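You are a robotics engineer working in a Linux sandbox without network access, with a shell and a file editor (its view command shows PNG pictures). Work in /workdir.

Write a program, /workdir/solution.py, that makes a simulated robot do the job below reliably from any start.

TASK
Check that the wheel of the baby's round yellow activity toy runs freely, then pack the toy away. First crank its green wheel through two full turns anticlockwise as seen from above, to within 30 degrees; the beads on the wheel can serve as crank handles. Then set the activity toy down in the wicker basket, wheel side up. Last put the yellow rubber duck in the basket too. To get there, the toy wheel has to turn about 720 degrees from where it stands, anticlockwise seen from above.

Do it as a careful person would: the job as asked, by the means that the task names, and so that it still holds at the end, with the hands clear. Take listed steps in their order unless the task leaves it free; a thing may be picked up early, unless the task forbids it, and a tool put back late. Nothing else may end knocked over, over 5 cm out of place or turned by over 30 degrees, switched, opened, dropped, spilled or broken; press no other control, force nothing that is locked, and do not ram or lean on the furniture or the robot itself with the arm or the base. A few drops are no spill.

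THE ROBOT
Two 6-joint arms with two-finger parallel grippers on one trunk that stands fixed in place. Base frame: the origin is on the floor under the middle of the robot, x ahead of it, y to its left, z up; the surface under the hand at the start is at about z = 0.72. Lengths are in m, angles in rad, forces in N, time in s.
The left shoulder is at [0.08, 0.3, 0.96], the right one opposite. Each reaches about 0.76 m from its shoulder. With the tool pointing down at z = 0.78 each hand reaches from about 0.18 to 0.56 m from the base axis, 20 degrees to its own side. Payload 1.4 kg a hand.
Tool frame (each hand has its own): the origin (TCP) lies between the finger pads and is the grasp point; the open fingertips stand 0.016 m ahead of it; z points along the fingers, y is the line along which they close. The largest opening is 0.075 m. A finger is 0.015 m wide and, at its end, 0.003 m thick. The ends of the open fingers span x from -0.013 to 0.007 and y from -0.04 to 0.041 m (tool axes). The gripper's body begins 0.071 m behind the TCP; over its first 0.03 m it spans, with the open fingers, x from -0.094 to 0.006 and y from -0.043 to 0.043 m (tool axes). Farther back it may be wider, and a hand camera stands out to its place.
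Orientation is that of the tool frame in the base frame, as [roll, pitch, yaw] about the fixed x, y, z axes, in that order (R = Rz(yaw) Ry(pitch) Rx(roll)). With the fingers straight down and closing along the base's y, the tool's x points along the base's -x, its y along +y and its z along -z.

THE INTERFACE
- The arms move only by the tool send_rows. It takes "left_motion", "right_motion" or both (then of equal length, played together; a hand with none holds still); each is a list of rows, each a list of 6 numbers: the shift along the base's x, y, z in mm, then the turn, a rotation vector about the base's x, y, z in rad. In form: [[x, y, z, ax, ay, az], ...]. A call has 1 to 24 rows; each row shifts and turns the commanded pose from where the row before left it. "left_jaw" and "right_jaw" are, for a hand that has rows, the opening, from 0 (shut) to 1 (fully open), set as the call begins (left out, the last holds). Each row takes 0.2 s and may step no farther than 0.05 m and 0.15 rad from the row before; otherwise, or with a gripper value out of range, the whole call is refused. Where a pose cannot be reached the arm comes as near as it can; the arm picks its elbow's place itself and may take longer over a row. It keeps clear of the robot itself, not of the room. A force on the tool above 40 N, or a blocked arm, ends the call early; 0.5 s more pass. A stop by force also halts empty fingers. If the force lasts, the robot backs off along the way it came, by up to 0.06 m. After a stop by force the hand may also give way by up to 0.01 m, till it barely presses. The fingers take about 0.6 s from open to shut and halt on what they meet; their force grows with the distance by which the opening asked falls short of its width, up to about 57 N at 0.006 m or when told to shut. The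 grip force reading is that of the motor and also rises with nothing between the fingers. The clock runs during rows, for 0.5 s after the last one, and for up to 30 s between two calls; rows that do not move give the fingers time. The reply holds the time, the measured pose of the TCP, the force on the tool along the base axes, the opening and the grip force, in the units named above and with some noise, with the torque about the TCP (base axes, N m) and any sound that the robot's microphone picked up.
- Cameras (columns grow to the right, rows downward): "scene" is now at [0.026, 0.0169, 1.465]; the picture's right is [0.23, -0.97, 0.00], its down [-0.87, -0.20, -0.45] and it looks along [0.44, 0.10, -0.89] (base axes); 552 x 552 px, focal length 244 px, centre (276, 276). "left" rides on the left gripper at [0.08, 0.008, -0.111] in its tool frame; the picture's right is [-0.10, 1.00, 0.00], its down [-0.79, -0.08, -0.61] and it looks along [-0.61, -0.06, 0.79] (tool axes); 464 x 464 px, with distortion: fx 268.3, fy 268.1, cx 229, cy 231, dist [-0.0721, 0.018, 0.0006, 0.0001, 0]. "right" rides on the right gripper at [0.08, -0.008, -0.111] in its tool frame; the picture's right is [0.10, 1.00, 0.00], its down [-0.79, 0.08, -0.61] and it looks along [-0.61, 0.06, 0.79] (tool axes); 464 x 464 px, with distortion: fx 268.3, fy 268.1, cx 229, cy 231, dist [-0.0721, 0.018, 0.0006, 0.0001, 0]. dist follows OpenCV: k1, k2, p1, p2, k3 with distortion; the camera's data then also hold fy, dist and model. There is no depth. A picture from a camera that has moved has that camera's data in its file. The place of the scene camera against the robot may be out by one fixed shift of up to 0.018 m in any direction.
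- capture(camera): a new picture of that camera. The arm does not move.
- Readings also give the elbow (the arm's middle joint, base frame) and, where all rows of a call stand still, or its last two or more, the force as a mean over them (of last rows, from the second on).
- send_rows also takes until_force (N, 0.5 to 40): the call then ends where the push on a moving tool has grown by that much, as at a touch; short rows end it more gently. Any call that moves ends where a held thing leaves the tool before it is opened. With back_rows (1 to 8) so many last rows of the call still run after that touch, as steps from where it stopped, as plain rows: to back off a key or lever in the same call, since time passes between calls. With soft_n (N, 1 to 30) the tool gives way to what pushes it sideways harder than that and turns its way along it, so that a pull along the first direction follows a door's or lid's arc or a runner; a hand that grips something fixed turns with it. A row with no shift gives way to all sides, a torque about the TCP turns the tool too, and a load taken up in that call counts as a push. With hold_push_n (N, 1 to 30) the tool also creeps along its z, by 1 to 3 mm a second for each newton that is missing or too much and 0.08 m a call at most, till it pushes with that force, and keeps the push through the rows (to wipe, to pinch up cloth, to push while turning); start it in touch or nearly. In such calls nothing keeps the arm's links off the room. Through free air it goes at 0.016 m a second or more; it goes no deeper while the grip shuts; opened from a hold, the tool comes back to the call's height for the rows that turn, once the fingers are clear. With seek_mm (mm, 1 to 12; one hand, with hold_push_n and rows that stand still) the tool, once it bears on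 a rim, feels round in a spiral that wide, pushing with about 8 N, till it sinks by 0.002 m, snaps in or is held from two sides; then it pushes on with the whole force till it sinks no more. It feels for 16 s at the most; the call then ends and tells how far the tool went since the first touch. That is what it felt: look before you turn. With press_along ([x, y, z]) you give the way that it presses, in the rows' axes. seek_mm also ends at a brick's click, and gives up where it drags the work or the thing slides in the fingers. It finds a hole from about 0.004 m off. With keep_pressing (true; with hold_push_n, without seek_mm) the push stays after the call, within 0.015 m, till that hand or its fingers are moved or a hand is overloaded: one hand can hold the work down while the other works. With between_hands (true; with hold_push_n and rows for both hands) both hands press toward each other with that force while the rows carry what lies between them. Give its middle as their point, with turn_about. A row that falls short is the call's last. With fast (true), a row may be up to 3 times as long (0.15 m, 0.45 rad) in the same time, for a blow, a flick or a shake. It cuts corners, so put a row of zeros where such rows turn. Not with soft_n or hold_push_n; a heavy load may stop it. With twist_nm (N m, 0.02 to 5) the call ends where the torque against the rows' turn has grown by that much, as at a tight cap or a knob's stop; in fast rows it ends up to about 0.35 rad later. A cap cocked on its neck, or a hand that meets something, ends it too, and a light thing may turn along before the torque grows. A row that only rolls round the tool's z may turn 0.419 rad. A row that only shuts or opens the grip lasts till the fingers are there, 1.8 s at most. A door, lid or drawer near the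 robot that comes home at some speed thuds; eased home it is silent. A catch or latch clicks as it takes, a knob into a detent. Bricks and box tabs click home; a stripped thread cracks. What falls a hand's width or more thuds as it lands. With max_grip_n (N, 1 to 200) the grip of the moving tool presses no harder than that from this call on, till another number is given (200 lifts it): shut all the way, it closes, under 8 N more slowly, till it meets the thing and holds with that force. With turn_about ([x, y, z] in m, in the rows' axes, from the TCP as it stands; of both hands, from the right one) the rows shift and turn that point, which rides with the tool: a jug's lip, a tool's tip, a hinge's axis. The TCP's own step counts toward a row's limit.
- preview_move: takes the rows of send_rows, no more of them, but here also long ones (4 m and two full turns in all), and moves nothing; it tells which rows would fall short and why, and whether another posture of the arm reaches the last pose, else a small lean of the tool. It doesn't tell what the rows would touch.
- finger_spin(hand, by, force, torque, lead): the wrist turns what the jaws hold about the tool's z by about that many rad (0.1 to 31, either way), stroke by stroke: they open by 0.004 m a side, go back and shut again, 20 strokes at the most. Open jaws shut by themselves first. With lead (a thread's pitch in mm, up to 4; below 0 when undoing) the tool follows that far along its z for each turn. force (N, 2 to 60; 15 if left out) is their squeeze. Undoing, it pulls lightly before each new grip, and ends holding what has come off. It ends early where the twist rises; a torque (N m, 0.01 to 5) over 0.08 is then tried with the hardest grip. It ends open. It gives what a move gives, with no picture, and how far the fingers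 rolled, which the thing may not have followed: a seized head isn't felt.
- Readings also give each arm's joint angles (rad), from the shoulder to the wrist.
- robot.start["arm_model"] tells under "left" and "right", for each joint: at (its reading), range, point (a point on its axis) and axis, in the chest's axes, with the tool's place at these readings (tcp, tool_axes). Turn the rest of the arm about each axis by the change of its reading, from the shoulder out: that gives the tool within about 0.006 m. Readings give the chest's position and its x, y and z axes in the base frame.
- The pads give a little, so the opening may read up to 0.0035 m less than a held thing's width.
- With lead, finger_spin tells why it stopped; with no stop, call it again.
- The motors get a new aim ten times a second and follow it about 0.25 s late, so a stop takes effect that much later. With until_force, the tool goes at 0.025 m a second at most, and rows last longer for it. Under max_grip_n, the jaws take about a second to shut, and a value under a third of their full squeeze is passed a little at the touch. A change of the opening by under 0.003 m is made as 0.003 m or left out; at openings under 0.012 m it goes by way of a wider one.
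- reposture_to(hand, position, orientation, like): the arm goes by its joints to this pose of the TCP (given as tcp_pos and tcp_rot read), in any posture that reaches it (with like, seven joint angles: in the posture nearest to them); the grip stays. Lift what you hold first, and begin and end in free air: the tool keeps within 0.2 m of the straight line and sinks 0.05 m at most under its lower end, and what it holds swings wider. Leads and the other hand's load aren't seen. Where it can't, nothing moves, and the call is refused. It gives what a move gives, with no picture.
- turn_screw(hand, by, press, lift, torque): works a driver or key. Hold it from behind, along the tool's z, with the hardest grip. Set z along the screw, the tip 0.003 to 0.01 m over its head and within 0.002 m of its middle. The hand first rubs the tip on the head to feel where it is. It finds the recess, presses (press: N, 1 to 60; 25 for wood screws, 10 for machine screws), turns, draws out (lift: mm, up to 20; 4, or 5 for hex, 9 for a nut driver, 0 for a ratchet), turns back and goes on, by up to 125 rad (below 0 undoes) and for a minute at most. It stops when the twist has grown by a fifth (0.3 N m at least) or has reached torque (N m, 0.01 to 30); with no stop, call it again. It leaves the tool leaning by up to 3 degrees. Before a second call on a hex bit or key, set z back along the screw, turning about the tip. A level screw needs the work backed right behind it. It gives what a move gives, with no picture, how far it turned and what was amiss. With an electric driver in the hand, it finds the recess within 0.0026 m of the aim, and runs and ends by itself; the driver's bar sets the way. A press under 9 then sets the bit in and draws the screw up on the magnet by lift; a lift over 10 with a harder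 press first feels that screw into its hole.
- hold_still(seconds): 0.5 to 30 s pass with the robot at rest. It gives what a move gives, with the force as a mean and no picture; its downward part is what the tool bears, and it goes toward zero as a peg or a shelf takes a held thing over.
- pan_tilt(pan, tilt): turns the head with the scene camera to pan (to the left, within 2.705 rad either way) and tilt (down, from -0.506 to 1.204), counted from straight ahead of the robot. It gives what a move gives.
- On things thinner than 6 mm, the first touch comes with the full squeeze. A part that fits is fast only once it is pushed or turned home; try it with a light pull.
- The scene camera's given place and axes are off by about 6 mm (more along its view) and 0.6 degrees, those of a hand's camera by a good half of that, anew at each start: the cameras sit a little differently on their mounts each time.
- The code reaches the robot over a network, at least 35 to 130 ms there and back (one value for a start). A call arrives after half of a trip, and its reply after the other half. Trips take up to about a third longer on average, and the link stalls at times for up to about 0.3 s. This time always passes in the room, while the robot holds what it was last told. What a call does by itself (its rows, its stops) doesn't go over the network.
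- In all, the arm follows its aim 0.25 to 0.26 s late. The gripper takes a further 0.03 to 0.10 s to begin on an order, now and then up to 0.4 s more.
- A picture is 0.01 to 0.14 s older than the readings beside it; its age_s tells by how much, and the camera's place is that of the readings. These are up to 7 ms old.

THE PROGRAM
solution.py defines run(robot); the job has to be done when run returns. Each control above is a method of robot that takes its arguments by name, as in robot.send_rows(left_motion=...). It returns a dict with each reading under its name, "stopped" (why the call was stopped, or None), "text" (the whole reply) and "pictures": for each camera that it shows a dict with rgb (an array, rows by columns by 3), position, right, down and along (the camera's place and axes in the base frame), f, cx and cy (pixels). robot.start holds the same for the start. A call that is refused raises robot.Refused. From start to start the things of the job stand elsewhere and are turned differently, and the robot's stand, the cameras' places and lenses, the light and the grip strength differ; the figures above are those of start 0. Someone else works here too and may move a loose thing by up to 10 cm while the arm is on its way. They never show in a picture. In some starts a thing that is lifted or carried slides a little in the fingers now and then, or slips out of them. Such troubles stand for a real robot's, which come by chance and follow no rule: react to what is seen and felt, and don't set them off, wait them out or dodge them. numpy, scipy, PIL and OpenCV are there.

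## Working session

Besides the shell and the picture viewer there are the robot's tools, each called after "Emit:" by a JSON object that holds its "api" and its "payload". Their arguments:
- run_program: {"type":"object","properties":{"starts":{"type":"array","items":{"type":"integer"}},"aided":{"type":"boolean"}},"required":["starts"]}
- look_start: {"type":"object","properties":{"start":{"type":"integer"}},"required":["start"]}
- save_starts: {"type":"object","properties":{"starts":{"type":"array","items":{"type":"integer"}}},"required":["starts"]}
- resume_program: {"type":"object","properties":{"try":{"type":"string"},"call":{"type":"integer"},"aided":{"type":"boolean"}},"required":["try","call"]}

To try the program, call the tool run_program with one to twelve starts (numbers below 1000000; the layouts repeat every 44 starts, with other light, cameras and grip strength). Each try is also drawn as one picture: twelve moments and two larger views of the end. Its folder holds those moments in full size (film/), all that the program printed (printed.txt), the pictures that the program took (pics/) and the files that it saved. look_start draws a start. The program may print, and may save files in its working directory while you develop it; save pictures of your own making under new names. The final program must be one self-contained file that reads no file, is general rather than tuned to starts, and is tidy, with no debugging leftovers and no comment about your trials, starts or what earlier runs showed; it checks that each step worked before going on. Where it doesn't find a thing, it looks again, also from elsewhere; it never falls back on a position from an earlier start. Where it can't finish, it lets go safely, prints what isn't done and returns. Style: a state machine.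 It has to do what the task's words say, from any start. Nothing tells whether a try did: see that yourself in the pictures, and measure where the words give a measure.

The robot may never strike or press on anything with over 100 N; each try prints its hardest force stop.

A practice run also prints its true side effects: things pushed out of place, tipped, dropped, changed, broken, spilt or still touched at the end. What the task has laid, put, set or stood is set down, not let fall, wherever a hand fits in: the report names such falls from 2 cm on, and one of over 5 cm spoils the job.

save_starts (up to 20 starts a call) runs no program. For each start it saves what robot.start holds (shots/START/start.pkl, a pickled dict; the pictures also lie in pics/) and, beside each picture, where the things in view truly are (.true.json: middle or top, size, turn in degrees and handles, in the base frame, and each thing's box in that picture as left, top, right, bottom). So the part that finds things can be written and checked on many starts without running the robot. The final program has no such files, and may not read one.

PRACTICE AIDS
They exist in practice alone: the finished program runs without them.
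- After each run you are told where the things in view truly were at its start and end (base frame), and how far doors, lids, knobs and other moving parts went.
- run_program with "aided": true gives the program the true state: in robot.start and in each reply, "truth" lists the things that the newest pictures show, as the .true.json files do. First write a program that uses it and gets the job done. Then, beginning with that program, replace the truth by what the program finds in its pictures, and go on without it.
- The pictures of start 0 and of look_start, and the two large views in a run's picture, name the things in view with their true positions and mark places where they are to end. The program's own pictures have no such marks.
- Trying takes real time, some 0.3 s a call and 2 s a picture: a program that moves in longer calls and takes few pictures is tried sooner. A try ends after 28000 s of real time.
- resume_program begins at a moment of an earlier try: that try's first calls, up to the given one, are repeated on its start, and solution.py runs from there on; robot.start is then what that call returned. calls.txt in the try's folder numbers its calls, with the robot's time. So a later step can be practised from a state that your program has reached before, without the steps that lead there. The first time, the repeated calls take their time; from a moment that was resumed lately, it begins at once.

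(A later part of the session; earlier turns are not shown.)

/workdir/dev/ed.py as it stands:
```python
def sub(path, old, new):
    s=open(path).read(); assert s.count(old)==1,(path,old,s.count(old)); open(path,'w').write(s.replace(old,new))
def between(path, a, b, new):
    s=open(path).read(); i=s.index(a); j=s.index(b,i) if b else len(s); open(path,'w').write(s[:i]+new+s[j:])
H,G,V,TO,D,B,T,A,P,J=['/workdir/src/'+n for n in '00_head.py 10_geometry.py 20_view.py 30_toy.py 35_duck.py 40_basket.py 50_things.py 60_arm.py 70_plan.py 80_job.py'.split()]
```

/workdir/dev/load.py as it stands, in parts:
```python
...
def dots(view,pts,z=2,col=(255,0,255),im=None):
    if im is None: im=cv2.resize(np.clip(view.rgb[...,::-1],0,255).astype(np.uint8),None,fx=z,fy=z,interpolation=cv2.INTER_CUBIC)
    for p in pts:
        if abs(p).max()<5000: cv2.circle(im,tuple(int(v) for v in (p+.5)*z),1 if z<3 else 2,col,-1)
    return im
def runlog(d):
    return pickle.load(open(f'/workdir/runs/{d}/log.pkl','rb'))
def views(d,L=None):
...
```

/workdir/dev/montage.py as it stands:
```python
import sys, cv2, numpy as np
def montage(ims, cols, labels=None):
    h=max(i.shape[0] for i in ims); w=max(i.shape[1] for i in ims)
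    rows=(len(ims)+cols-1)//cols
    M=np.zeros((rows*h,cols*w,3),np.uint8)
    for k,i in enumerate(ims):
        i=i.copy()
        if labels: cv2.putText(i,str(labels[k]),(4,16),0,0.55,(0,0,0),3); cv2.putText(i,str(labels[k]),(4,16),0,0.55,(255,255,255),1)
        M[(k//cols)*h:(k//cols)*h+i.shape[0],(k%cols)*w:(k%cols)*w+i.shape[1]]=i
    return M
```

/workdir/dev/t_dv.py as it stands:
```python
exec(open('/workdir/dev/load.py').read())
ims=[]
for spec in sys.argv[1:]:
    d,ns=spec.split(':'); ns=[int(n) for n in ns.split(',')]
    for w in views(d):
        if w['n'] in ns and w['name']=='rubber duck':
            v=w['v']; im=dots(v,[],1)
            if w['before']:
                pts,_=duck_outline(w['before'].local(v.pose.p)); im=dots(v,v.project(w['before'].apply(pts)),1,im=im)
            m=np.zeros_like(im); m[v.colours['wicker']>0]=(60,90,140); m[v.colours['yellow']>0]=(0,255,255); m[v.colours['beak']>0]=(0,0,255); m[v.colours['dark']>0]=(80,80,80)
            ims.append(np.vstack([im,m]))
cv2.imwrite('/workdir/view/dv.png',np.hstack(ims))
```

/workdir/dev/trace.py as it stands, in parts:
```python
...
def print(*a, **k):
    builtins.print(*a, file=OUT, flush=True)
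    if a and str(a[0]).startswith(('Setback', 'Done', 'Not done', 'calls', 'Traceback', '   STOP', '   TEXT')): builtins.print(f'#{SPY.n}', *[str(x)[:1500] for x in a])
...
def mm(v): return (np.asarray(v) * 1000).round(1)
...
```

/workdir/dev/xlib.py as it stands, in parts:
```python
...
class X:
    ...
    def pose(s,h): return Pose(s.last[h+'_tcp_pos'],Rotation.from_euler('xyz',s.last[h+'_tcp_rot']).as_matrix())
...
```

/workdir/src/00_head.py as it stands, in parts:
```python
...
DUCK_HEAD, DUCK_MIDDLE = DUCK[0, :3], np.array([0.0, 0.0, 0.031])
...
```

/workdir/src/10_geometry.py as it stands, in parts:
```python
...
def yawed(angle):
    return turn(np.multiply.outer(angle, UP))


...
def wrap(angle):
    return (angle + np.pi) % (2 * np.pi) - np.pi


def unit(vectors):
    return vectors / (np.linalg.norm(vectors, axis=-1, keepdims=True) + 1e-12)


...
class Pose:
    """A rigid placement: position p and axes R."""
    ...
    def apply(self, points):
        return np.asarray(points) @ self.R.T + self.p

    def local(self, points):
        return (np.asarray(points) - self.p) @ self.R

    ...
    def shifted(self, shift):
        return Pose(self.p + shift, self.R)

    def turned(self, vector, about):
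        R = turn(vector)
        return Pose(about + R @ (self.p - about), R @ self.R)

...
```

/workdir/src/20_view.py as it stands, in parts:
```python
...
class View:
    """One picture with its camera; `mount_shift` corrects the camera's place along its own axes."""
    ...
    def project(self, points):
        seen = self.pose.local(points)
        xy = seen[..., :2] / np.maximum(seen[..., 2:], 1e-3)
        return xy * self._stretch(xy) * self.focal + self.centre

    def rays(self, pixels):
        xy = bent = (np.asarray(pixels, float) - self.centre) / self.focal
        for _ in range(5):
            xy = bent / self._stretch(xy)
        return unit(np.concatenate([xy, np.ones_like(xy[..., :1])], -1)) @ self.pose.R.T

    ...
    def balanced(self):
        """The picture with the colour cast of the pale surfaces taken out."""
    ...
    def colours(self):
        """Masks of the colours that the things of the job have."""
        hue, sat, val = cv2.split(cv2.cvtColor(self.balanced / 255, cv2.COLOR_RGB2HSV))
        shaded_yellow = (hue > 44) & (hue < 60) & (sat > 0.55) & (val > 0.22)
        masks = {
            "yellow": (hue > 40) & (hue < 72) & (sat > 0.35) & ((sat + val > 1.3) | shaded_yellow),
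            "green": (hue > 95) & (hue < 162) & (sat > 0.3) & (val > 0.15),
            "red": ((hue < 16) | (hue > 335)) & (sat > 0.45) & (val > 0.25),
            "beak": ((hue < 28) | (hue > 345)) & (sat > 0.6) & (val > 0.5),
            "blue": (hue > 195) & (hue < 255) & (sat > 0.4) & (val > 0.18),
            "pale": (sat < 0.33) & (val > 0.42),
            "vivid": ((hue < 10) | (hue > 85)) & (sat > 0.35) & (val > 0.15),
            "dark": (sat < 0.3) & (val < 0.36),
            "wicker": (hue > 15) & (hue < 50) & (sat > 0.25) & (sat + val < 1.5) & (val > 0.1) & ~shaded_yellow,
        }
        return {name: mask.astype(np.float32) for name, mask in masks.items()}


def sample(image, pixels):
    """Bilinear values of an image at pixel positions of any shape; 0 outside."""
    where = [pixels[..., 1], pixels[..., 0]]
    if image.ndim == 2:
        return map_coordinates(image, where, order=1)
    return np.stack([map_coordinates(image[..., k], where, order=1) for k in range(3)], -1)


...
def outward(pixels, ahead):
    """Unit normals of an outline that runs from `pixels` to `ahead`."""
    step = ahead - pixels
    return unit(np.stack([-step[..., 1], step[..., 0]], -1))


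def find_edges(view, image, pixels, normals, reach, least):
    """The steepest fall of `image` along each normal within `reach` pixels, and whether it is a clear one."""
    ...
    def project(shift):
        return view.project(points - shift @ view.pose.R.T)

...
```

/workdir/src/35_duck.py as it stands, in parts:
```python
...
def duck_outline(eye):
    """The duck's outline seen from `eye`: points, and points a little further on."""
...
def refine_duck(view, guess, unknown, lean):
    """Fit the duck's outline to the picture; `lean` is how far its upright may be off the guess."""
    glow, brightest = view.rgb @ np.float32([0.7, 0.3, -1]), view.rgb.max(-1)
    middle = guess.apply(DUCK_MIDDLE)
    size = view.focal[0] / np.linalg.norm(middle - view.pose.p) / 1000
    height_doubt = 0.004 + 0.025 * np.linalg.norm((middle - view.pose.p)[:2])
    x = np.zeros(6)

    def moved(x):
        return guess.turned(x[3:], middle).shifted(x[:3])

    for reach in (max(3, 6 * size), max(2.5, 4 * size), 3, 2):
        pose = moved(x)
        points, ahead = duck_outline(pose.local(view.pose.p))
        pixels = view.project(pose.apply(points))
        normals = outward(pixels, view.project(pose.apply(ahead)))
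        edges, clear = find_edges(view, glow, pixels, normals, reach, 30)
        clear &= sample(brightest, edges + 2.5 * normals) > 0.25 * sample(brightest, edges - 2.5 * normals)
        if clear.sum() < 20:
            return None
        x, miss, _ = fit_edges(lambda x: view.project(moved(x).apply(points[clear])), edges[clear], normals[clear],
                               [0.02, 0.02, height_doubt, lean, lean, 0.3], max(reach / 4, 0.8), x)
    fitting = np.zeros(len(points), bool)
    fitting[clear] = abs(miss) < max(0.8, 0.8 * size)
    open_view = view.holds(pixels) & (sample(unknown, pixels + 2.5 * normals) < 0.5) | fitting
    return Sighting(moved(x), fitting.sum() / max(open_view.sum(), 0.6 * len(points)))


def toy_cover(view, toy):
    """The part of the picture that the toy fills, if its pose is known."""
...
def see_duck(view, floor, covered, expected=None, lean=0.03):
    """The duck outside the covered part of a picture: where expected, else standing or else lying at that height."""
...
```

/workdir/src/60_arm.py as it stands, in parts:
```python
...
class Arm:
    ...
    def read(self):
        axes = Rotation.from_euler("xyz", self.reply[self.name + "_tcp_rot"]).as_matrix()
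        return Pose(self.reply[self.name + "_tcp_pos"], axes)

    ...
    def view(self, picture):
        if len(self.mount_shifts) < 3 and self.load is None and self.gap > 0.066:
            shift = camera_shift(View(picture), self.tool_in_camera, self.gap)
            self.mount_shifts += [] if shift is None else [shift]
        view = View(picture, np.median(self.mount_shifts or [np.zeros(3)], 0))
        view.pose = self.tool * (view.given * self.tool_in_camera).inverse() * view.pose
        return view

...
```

View /workdir/view/dv.png

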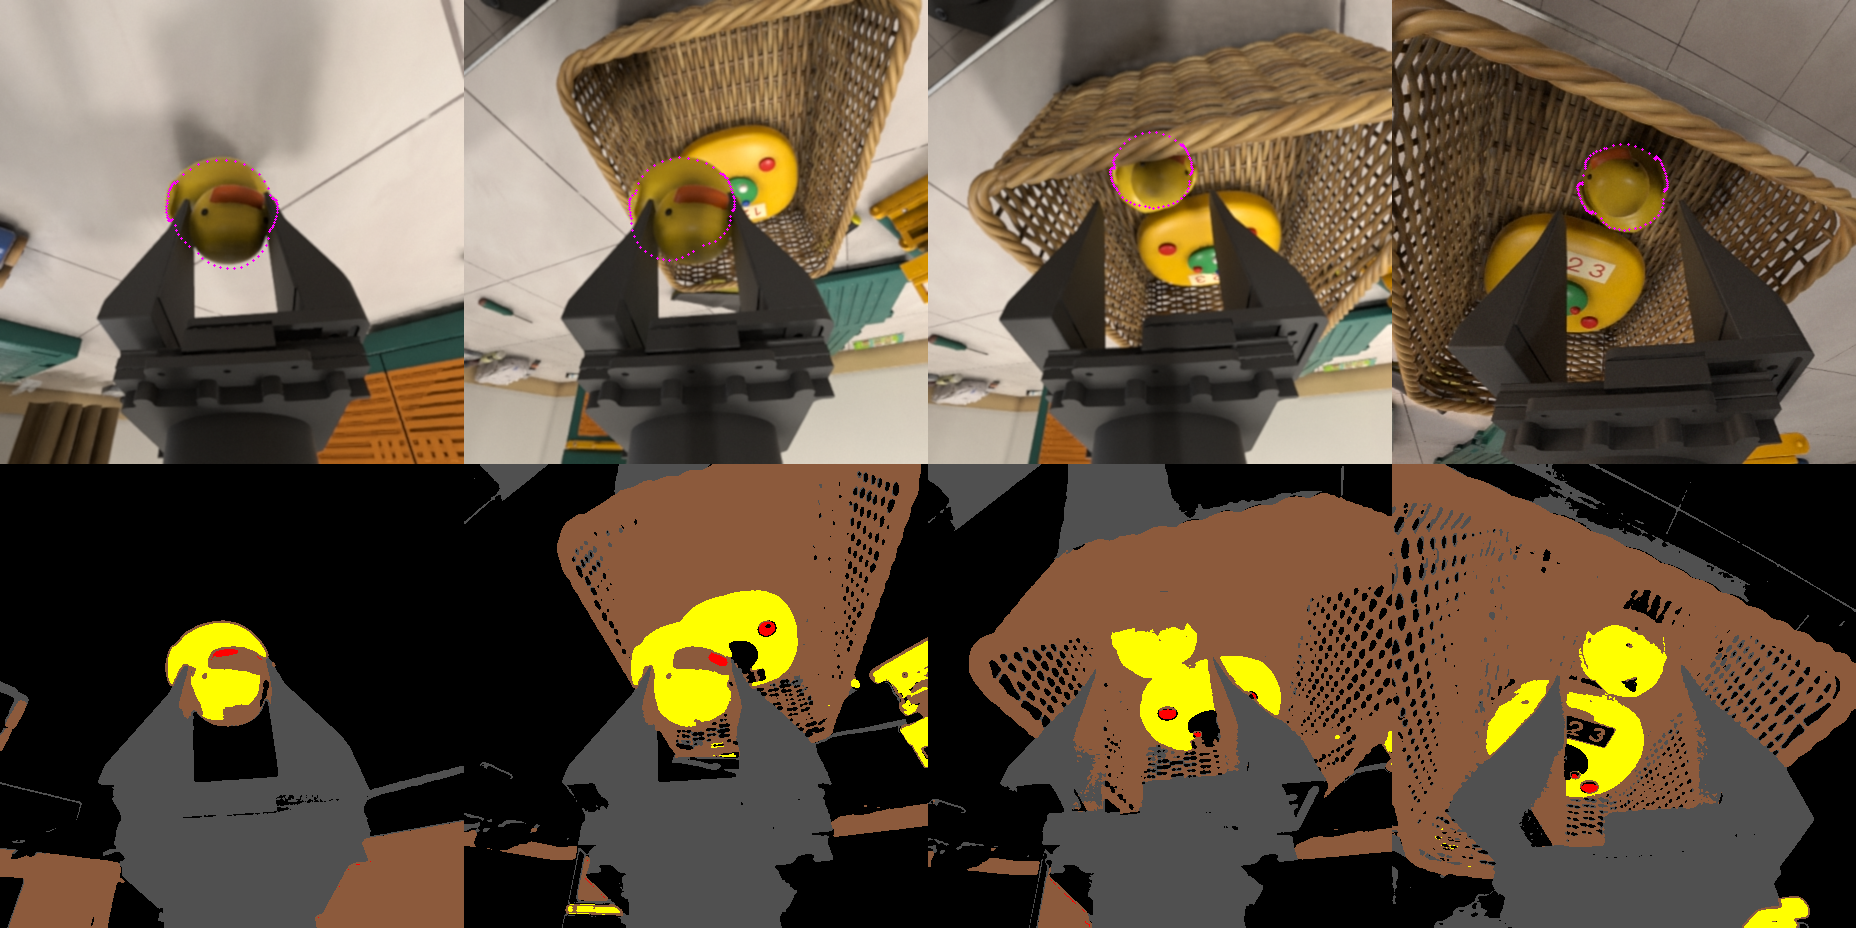

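```bash
cd /workdir && cat > dev/t_duckall.py <<'E'
exec(open('/workdir/dev/load.py').read())
cache='/tmp/duckviews.pkl'
runs=sorted(d.split('/')[-2] for d in glob.glob('/workdir/runs/*/log.pkl') if d.split('/')[-2]>='006')
if os.path.exists(cache): W=pickle.load(open(cache,'rb'))
else: W={}
for d in runs:
    if d in W: continue
    try: start,log,V=runlog(d)
    except Exception: continue
    W[d]=[]
    for w in views(d,(start,log,V)):
        if w['name']=='rubber duck' and 'rubber duck' in w['truth']:
            k=w['n']-1
            while not (log[k][0]=='capture' and log[k][1]['camera']!='scene'): k-=1
            W[d].append((w['n'],log[k][2]['pictures'][log[k][1]['camera']],w['v'].pose.p,w['v'].pose.R,w['before'] and (w['before'].p,w['before'].R),w['held'],w['toy'] and (w['toy'].p,w['toy'].R),w['truth']['rubber duck']))
pickle.dump(W,open(cache,'wb'))
if len(sys.argv)>1: exec(open(sys.argv[1]).read())
Q=[]
for d in W:
    for n,pic,p,R,before,held,toy,T in W[d]:
        v=View(pic); v.pose=Pose(p,R); cov=toy_cover(v,toy and Pose(*toy)); fl=T['centre'][2]-0.038
        out=[]
        for exp in (before and Pose(*before),None):
            s=see_duck(v,fl,cov,exp,0.3 if held else 0.03)
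            if s is None: out.append((0,99,99,0)); continue
            c=s.pose.apply([0.0015,0,0.038]); out.append((s.quality,1000*np.linalg.norm(c-T['centre']),abs(np.degrees(wrap(s.pose.yaw-np.radians(T['yaw'])))),np.degrees(s.pose.lean)))
        Q.append(out); kind='held' if held else 'basket' if 0.762<T['centre'][2] else 'table'
        if any(o[0]<0.65 or o[1]>14 or o[2]>14 for o in out): print(d,n,kind,'tilt',T.get('tilt'),' | '.join('q%.2f %4.1fmm %3.0fdeg lean %2.0f'%o for o in out))
Q=np.array(Q); print(len(Q),'mean q',Q[:,:,0].mean(0),'median err',np.median(Q[:,:,1:3],0).ravel(),'missed',(Q[:,:,0]==0).sum(0))
E
time python3 dev/t_duckall.py
```

```text
006_start1 325 held tilt 1 q0.75  4.5mm   4deg lean  2 | q0.00 99.0mm  99deg lean  0
006_start16 198 table tilt 0 q0.82 15.1mm   0deg lean  1 | q0.82 15.0mm   0deg lean  1
006_start16 200 table tilt 0 q0.82 14.3mm   1deg lean  1 | q0.83 14.3mm   0deg lean  1
006_start16 214 held tilt 2 q0.65 12.0mm   1deg lean  2 | q0.63 12.1mm   1deg lean  2
006_start16 218 held tilt 1 q0.69  6.5mm   7deg lean  3 | q0.00 99.0mm  99deg lean  0
006_start7 255 held tilt 0 q0.62  5.4mm   3deg lean  1 | q0.63  5.3mm   2deg lean  0
006_start7 270 basket tilt 0 q0.57  3.4mm   2deg lean  1 | q0.59  3.3mm   2deg lean  1
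006_start7 275 basket tilt 0 q0.64  6.0mm   1deg lean  1 | q0.68  6.0mm   1deg lean  1
006_start9 163 held tilt 5 q0.74 10.4mm   1deg lean  5 | q0.00 99.0mm  99deg lean  0
006_start9 169 held tilt 6 q0.78  9.9mm   3deg lean  6 | q0.00 99.0mm  99deg lean  0
006_start9 175 held tilt 5 q0.88  9.8mm   4deg lean  4 | q0.00 99.0mm  99deg lean  0
006_start9 177 held tilt 5 q0.83  9.1mm   3deg lean  6 | q0.00 99.0mm  99deg lean  0
009_start12 308 held tilt 2 q0.57  6.3mm  10deg lean 23 | q0.00 99.0mm  99deg lean  0
009_start12 312 held tilt 23 q0.00 99.0mm  99deg lean  0 | q0.00 99.0mm  99deg lean  0
009_start12 326 basket tilt 0 q0.54  5.6mm   0deg lean  1 | q0.54  5.6mm   0deg lean  1
009_start12 333 basket tilt 0 q0.59  4.0mm   1deg lean  1 | q0.59  3.4mm   1deg lean  1
009_start14 171 held tilt 8 q0.80  4.0mm   0deg lean  8 | q0.52 10.6mm  74deg lean  1
009_start18 296 held tilt 2 q0.60  4.8mm   5deg lean  3 | q0.64  4.2mm   4deg lean  1
009_start18 369 basket tilt 0 q0.56  6.5mm   1deg lean  1 | q0.57  6.5mm   2deg lean  1
010_start2 316 held tilt 2 q0.63  3.3mm   2deg lean  3 | q0.61  3.4mm   2deg lean  0
010_start3 242 held tilt 1 q0.62 13.5mm   3deg lean  2 | q0.63 13.6mm   4deg lean  1
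010_start3 245 held tilt 2 q0.75 17.9mm   2deg lean  4 | q0.67 16.1mm   5deg lean  1
010_start3 256 table tilt 0 q0.92 17.2mm   3deg lean  2 | q0.92 17.1mm   3deg lean  1
010_start3 282 table tilt 0 q0.74 12.0mm   1deg lean  3 | q0.00 99.0mm  99deg lean  0
010_start3 290 table tilt 0 q0.69 11.2mm   1deg lean  3 | q0.00 99.0mm  99deg lean  0
010_start3 293 held tilt 2 q0.64 12.5mm   1deg lean  3 | q0.57 12.0mm   0deg lean  2
010_start3 297 held tilt 5 q0.00 99.0mm  99deg lean  0 | q0.00 99.0mm  99deg lean  0
010_start3 316 basket tilt 0 q0.62  6.8mm   3deg lean  1 | q0.64  7.3mm   7deg lean  3
010_start4 424 table tilt 0 q0.89 13.4mm   0deg lean  3 | q0.51 13.9mm 124deg lean  1
010_start4 428 table tilt 0 q0.72 13.6mm   0deg lean  3 | q0.00 99.0mm  99deg lean  0
010_start4 432 table tilt 0 q0.62 13.5mm   1deg lean  2 | q0.00 99.0mm  99deg lean  0
010_start4 438 table tilt 0 q0.59 13.9mm   1deg lean  3 | q0.00 99.0mm  99deg lean  0
010_start4 441 held tilt 2 q0.00 99.0mm  99deg lean  0 | q0.00 99.0mm  99deg lean  0
010_start4 445 held tilt 4 q0.00 99.0mm  99deg lean  0 | q0.00 99.0mm  99deg lean  0
010_start4 501 held tilt 2 q0.64  7.4mm   0deg lean  3 | q0.62  6.9mm   0deg lean  1
010_start4 520 basket tilt 0 q0.54  8.0mm   1deg lean  0 | q0.56  8.0mm   1deg lean  0
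010_start5 253 held tilt 0 q0.69 10.7mm   2deg lean  3 | q0.62  8.1mm   2deg lean  1
010_start5 292 table tilt 0 q0.64  4.9mm   1deg lean  1 | q0.63  4.9mm   9deg lean  0
010_start5 295 held tilt 2 q0.52  5.0mm   5deg lean  0 | q0.52  5.0mm   5deg lean  0
010_start5 299 held tilt 2 q0.53  6.5mm   3deg lean  1 | q0.53  6.5mm   3deg lean  1
010_start5 321 basket tilt 0 q0.00 99.0mm  99deg lean  0 | q0.00 99.0mm  99deg lean  0
010_start5 322 basket tilt 0 q0.00 99.0mm  99deg lean  0 | q0.00 99.0mm  99deg lean  0
010_start6 221 held tilt 3 q0.62  5.3mm   0deg lean  3 | q0.64  5.1mm   0deg lean  2
010_start6 224 held tilt 4 q0.55  6.5mm   1deg lean  2 | q0.57  6.2mm   0deg lean  1
010_start6 241 table tilt 0 q0.51  6.1mm  97deg lean  3 | q0.51  6.1mm  97deg lean  3
010_start6 261 table tilt 0 q0.58  4.5mm   2deg lean  2 | q0.59  4.6mm   2deg lean  2
010_start6 264 held tilt 3 q0.53  4.3mm   4deg lean  1 | q0.55  4.3mm   3deg lean  1
010_start8 272 held tilt 2 q0.66  6.3mm   6deg lean  3 | q0.00 99.0mm  99deg lean  0
010_start8 290 basket tilt 0 q0.00 99.0mm  99deg lean  0 | q0.00 99.0mm  99deg lean  0
010_start8 291 basket tilt 0 q0.00 99.0mm  99deg lean  0 | q0.00 99.0mm  99deg lean  0
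010_start8 297 basket tilt 0 q0.60  8.8mm   1deg lean  0 | q0.64  9.1mm   2deg lean  1
228 mean q [0.7718 0.7314] median err [7.6921 1.8693 7.8955 1.9738] missed [ 8 21]
real	1m23.339s
user	1m21.984s
sys	0m1.150s
```

```bash
cd /workdir && python3 - <<'E'
exec(open('/workdir/dev/ed.py').read())
sub(D,"""    glow, brightest = view.rgb @ np.float32([0.7, 0.3, -1]), view.rgb.max(-1)
""","""    glow = view.balanced @ np.float32([0.4, 0.6, -1]) / (view.balanced @ np.float32([0.4, 0.6, 1]) + 30)
    brightest = view.rgb.max(-1)
""")
sub(D,"find_edges(view, glow, pixels, normals, reach, 30)","find_edges(view, glow, pixels, normals, reach, 0.1)")
sub(V,""""beak": ((hue < 28) | (hue > 345)) & (sat > 0.6) & (val > 0.5),""",""""beak": ((hue < 26) | (hue > 345)) & (sat > 0.62) & (sat + val > 1.05),""")
E
time python3 dev/t_duckall.py; python3 dev/t_dv.py 010_start6:241,264 010_start4:438,441
```

```text
006_start1 325 held tilt 1 q0.64  0.5mm   0deg lean  3 | q0.00 99.0mm  99deg lean  0
006_start1 339 basket tilt 0 q0.66  4.7mm   2deg lean  3 | q0.65  4.7mm   2deg lean  3
006_start1 345 basket tilt 0 q0.80 19.0mm   0deg lean  2 | q0.78 18.6mm   0deg lean  2
006_start16 218 held tilt 1 q0.76  4.0mm   9deg lean  4 | q0.00 99.0mm  99deg lean  0
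006_start16 232 basket tilt 0 q0.59 14.3mm   1deg lean  0 | q0.00 99.0mm  99deg lean  0
006_start16 237 basket tilt 0 q0.62 16.5mm   1deg lean  1 | q0.62 16.5mm   1deg lean  1
006_start9 163 held tilt 5 q0.66  8.8mm   2deg lean  9 | q0.00 99.0mm  99deg lean  0
006_start9 166 held tilt 8 q0.81  5.8mm   1deg lean 13 | q0.60  7.6mm  14deg lean  3
006_start9 169 held tilt 6 q0.72  7.8mm   4deg lean 11 | q0.00 99.0mm  99deg lean  0
006_start9 175 held tilt 5 q0.68  8.0mm   2deg lean 13 | q0.00 99.0mm  99deg lean  0
006_start9 177 held tilt 5 q0.68  7.8mm   2deg lean 13 | q0.00 99.0mm  99deg lean  0
006_start9 239 basket tilt 0 q0.60  9.2mm   7deg lean  2 | q0.61  9.8mm   6deg lean  2
009_start12 312 held tilt 23 q0.66  2.7mm   8deg lean 31 | q0.52  6.3mm  18deg lean  3
009_start12 333 basket tilt 0 q0.51  5.2mm   3deg lean  1 | q0.51  5.8mm   1deg lean  1
009_start14 171 held tilt 8 q0.80  1.9mm   0deg lean  8 | q0.62  9.0mm  69deg lean  0
009_start14 184 basket tilt 0 q0.60  4.2mm   2deg lean  0 | q0.60  4.2mm   2deg lean  0
009_start14 191 basket tilt 0 q0.60  5.4mm   0deg lean  2 | q0.63  5.5mm   0deg lean  3
009_start18 296 held tilt 2 q0.64  4.6mm   5deg lean  3 | q0.62  3.5mm   4deg lean  1
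009_start18 321 table tilt 0 q0.66  9.9mm   1deg lean  2 | q0.65  9.8mm   0deg lean  2
009_start18 369 basket tilt 0 q0.52  8.6mm  35deg lean  2 | q0.52  8.6mm  35deg lean  2
009_start18 376 basket tilt 0 q0.62  3.4mm   0deg lean  2 | q0.62  3.0mm   2deg lean  2
010_start2 335 basket tilt 0 q0.57  2.8mm   5deg lean  1 | q0.57  2.8mm   5deg lean  0
010_start3 245 held tilt 2 q0.88 16.2mm   3deg lean  4 | q0.82 15.2mm   3deg lean  2
010_start3 256 table tilt 0 q0.91 14.7mm   3deg lean  2 | q0.93 14.8mm   3deg lean  2
010_start3 290 table tilt 0 q0.80 10.5mm   1deg lean  3 | q0.00 99.0mm  99deg lean  0
010_start3 293 held tilt 2 q0.79 11.1mm   2deg lean  3 | q0.00 99.0mm  99deg lean  0
010_start3 297 held tilt 5 q0.71  3.9mm   2deg lean  6 | q0.00 99.0mm  99deg lean  0
010_start3 316 basket tilt 0 q0.62  4.6mm  10deg lean  1 | q0.62  4.6mm  10deg lean  1
010_start3 322 basket tilt 0 q0.54 18.4mm   3deg lean  2 | q0.54 18.4mm   3deg lean  2
010_start4 419 table tilt 0 q0.80 15.3mm   2deg lean  1 | q0.80 15.3mm   2deg lean  1
010_start4 424 table tilt 0 q0.76 15.7mm   4deg lean  2 | q0.00 99.0mm  99deg lean  0
010_start4 428 table tilt 0 q0.66 15.0mm   4deg lean  2 | q0.00 99.0mm  99deg lean  0
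010_start4 432 table tilt 0 q0.63 17.6mm   6deg lean  2 | q0.00 99.0mm  99deg lean  0
010_start4 438 table tilt 0 q0.65 17.4mm   4deg lean  2 | q0.00 99.0mm  99deg lean  0
010_start4 441 held tilt 2 q0.62 11.4mm   6deg lean  4 | q0.00 99.0mm  99deg lean  0
010_start4 445 held tilt 4 q0.63 13.2mm   3deg lean  7 | q0.00 99.0mm  99deg lean  0
010_start4 461 table tilt 0 q0.76 14.8mm   6deg lean  1 | q0.78 14.6mm   5deg lean  1
010_start4 520 basket tilt 0 q0.51  2.1mm  30deg lean  1 | q0.51  2.1mm  30deg lean  1
010_start4 527 basket tilt 0 q0.51  4.8mm   9deg lean  3 | q0.51  4.8mm   9deg lean  3
010_start5 321 basket tilt 0 q0.56 11.1mm  47deg lean  3 | q0.56 11.1mm  47deg lean  3
010_start5 322 basket tilt 0 q0.58  8.7mm  15deg lean  1 | q0.58  8.7mm  15deg lean  1
010_start5 328 basket tilt 0 q0.60  4.0mm   1deg lean  2 | q0.60  4.0mm   1deg lean  2
010_start6 205 table tilt 0 q0.63  4.5mm   1deg lean  2 | q0.63  4.5mm   1deg lean  2
010_start6 232 table tilt 0 q0.64  6.3mm   2deg lean  2 | q0.64  6.3mm   2deg lean  2
010_start6 241 table tilt 0 q0.57  6.9mm  95deg lean  3 | q0.57  6.9mm  95deg lean  3
010_start6 268 held tilt 6 q0.62  1.8mm   0deg lean  8 | q0.67  2.2mm   5deg lean  3
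010_start6 294 basket tilt 0 q0.69 15.6mm   1deg lean  2 | q0.69 16.3mm   0deg lean  1
010_start8 272 held tilt 2 q0.77  3.2mm   5deg lean  5 | q0.00 99.0mm  99deg lean  0
010_start8 290 basket tilt 0 q0.63  2.2mm   2deg lean  3 | q0.61  2.2mm   2deg lean  3
010_start8 291 basket tilt 0 q0.61  2.1mm   2deg lean  3 | q0.60  2.1mm   3deg lean  3
010_start8 297 basket tilt 0 q0.57  4.3mm   1deg lean  2 | q0.57  4.3mm   1deg lean  2
228 mean q [0.7943 0.7428] median err [6.8768 1.7972 7.0342 1.9281] missed [ 0 17]
real	1m21.671s
user	1m20.753s
sys	0m1.207s
```

View /workdir/view/dv.png

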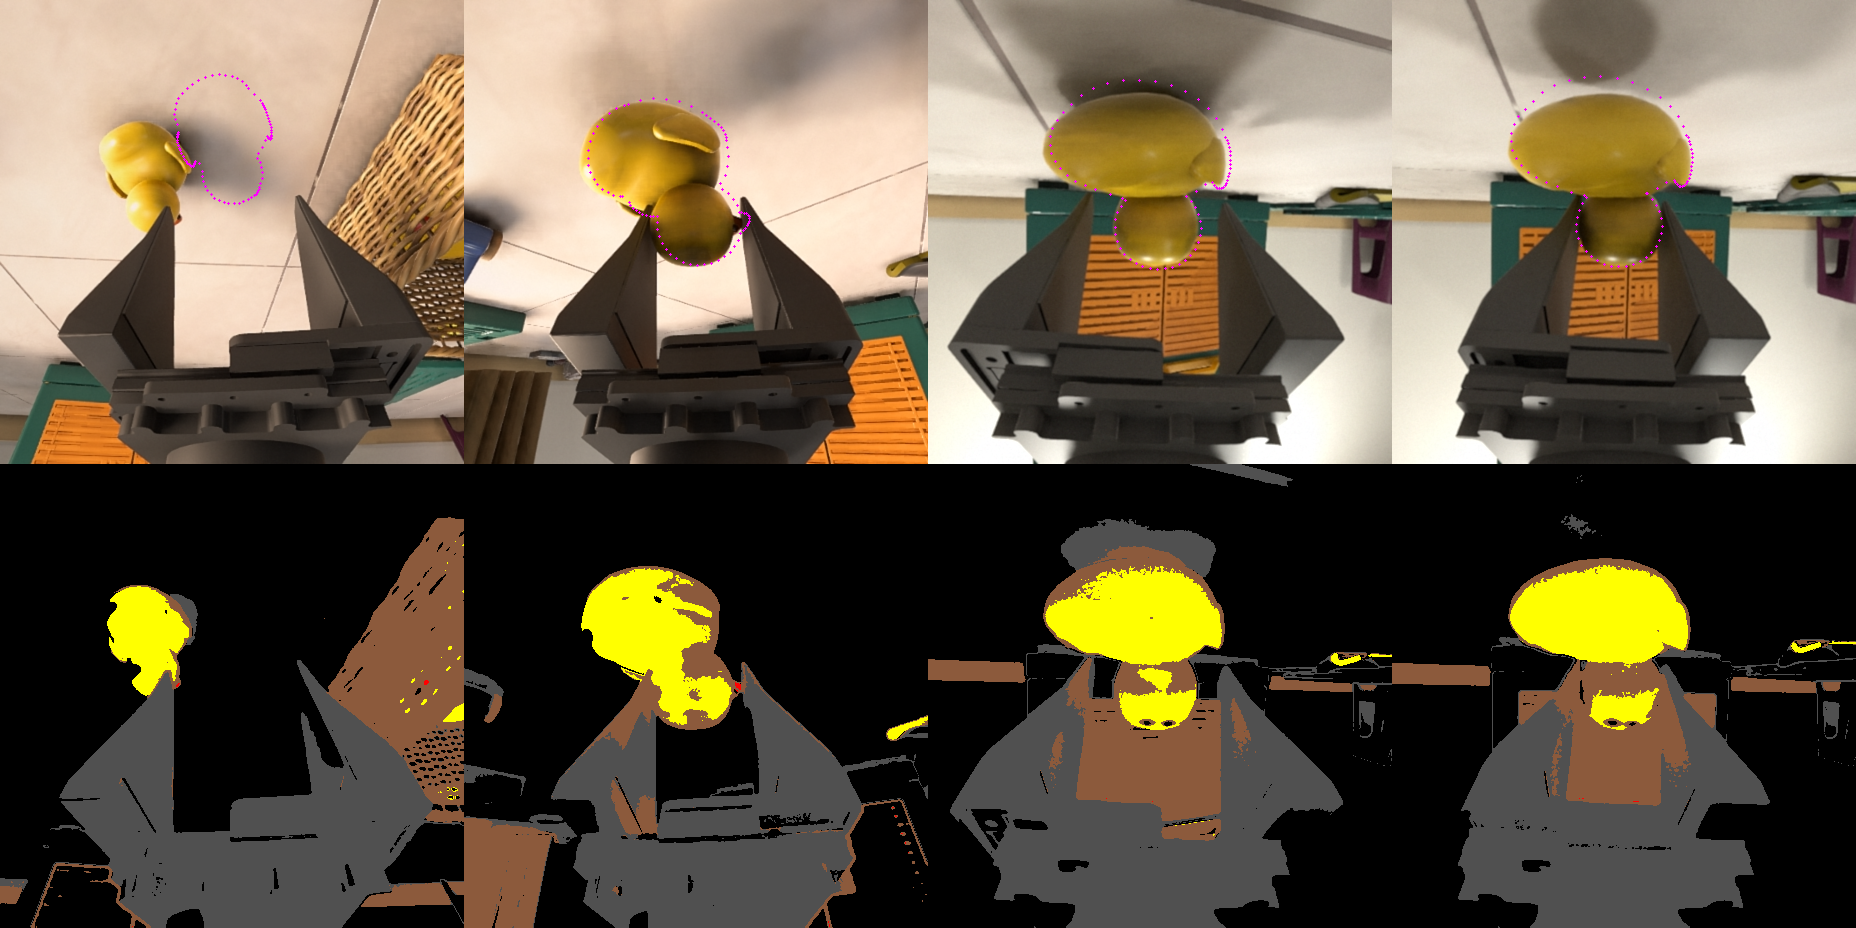

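```bash
cd /workdir && cat > dev/duckba2.py <<'E'
exec(open('/workdir/dev/load.py').read())
from scipy.optimize import least_squares
W=pickle.load(open('/tmp/duckviews.pkl','rb'))
S=[]
for d in W:
    for n,pic,p,R,before,held,toy,T in W[d][::2]:
        if T['centre'][2]>0.762 and not held or T.get('tilt',0)>3: continue
        v=View(pic); v.pose=Pose(p,R); cov=toy_cover(v,toy and Pose(*toy))
        if cov.any() and held: continue
        s=see_duck(v,T['centre'][2]-0.038,cov,before and Pose(*before),0.03)
        if s is None or abs(wrap(s.pose.yaw-np.radians(T['yaw'])))>0.2: continue
        glow=v.balanced@np.float32([0.4,0.6,-1])/(v.balanced@np.float32([0.4,0.6,1])+30)
        mid=s.pose.apply(DUCK_MIDDLE); g=Pose(mid-yawed(np.radians(T['yaw']))@DUCK_MIDDLE,yawed(np.radians(T['yaw'])))
        S.append(dict(v=v,glow=glow,br=v.rgb.max(-1),guess=g,pose=s.pose,x=None))
print(len(S))
D0=DUCK.copy()
def unpack(m):
    r=m.reshape(-1,6).copy(); r[:-1,1]=0; return np.r_[r,r[-1:]*[1,-1,1,1,1,1]]
m=np.r_[D0[:4],[[-0.03,0,0.03,0.012,0.016,0.012]],[[-0.004,0,0.012,0.028,0.026,0.011]],D0[4:5]].ravel()
def sd(model,eye,rays):
    c,r=model[:,:3],model[:,3:]
    s=(eye-c)/r; w=unit(rays[:,None]/r); near=s-(s*w).sum(-1,keepdims=True)*w; dist=np.linalg.norm(near,axis=-1)
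    return ((dist-1)/np.linalg.norm(unit(near)/r,axis=-1)).min(-1)
def moved(s,x): return s['guess'].turned(x[3:],s['guess'].apply(DUCK_MIDDLE)).shifted(x[:3])
for it in range(6):
    DUCK=unpack(m)
    for s in S:
        v=s['v']; pose=s['pose']; size=v.focal[0]/np.linalg.norm(pose.p-v.pose.p)/1000
        pts,ahead=duck_outline(pose.local(v.pose.p)); px=v.project(pose.apply(pts)); nm=outward(px,v.project(pose.apply(ahead)))
        e,c=find_edges(v,s['glow'],px,nm,max(3,(6 if it<4 else 3)*size),0.15); c&=sample(s['br'],e+2.5*nm)>0.4*sample(s['br'],e-2.5*nm)
        s['rays']=v.rays(e[c])
        if s['x'] is None: s['x']=np.zeros(6)
    sp=np.array([.02,.02,.01,.03,.03,.04])
    def res(s,x,model):
        P=moved(s,x); return sd(model,P.local(s['v'].pose.p),s['rays']@P.R)/0.0007
    for inner in range(4):
        Hs=np.eye(len(m))/0.004**2*20; g=np.zeros(len(m)); keep=[]; allr=[]
        for s in S:
            model=unpack(m); r=res(s,s['x'],model); w=1/(1+r**2); allr.append(r)
            Jx=np.stack([(res(s,s['x']+1e-5*e,model)-r)/1e-5 for e in np.eye(6)],1)
            Jm=np.stack([(res(s,s['x'],unpack(m+1e-5*e))-r)/1e-5 for e in np.eye(len(m))],1)
            A_=Jx.T@(Jx*w[:,None])+np.diag(10/sp**2); B_=Jx.T@(Jm*w[:,None]); a=Jx.T@(w*r)+10*s['x']/sp**2
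            Ai=np.linalg.inv(A_); Hs+=Jm.T@(Jm*w[:,None])-B_.T@Ai@B_; g+=Jm.T@(w*r)-B_.T@Ai@a; keep.append((Ai,B_,a))
        # gauge: the head stays where it is
        for k in (0,2,3,4): Hs[k,k]+=1e12
        dm=-np.linalg.solve(Hs,g) if it or inner>1 else np.zeros(len(m)); m=m+dm; mm=m.reshape(-1,6); mm[:,3:]=np.maximum(mm[:,3:],0.002)
        for s,(Ai,B_,a) in zip(S,keep): s['x']=s['x']-Ai@(a+B_@dm); s['pose']=moved(s,s['x'])
    r=np.concatenate(allr)*0.7; print(it,'median mm',np.median(abs(r)).round(3),'within 0.8',(abs(r)<0.8).mean().round(3),flush=True)
print(repr(unpack(m).round(4)))
DUCK=unpack(m); ims=[]
for s in S[::max(len(S)//24,1)][:24]:
    v=s['v']; pts,_=duck_outline(s['pose'].local(v.pose.p)); im=dots(v,v.project(s['pose'].apply(pts)),2); c=(2*v.project(s['pose'].apply(DUCK_MIDDLE))).astype(int)
    im=np.pad(im,((200,200),(200,200),(0,0))); ims.append(cv2.resize(im[c[1]:c[1]+400,c[0]:c[0]+400],(300,300),interpolation=cv2.INTER_AREA))
cv2.imwrite('view/duckba.png',np.vstack([np.hstack(ims[k:k+6]) for k in range(0,len(ims)-5,6)]))
E
time python3 dev/duckba2.py
```

```text
83
0 median mm 0.343 within 0.8 0.813
1 median mm 0.312 within 0.8 0.838
2 median mm 0.31 within 0.8 0.838
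3 median mm 0.309 within 0.8 0.838
4 median mm 0.288 within 0.8 0.869
5 median mm 0.285 within 0.8 0.87
array([[ 0.0161,  0.    ,  0.0542,  0.0214,  0.0215,  0.021 ],
       [ 0.0371,  0.    ,  0.0516,  0.0054,  0.0135,  0.0046],
       [-0.0059,  0.    ,  0.0208,  0.0358,  0.0345,  0.0246],
       [-0.0275,  0.    ,  0.0245,  0.0163,  0.0281,  0.0156],
       [-0.0325,  0.    ,  0.0295,  0.0115,  0.0168,  0.0114],
       [-0.004 ,  0.    ,  0.012 ,  0.028 ,  0.026 ,  0.011 ],
       [-0.0013,  0.0327,  0.0261,  0.014 ,  0.0035,  0.0091],
       [-0.0013, -0.0327,  0.0261,  0.014 ,  0.0035,  0.0091]])
real	0m23.062s
user	0m22.122s
sys	0m1.163s
```

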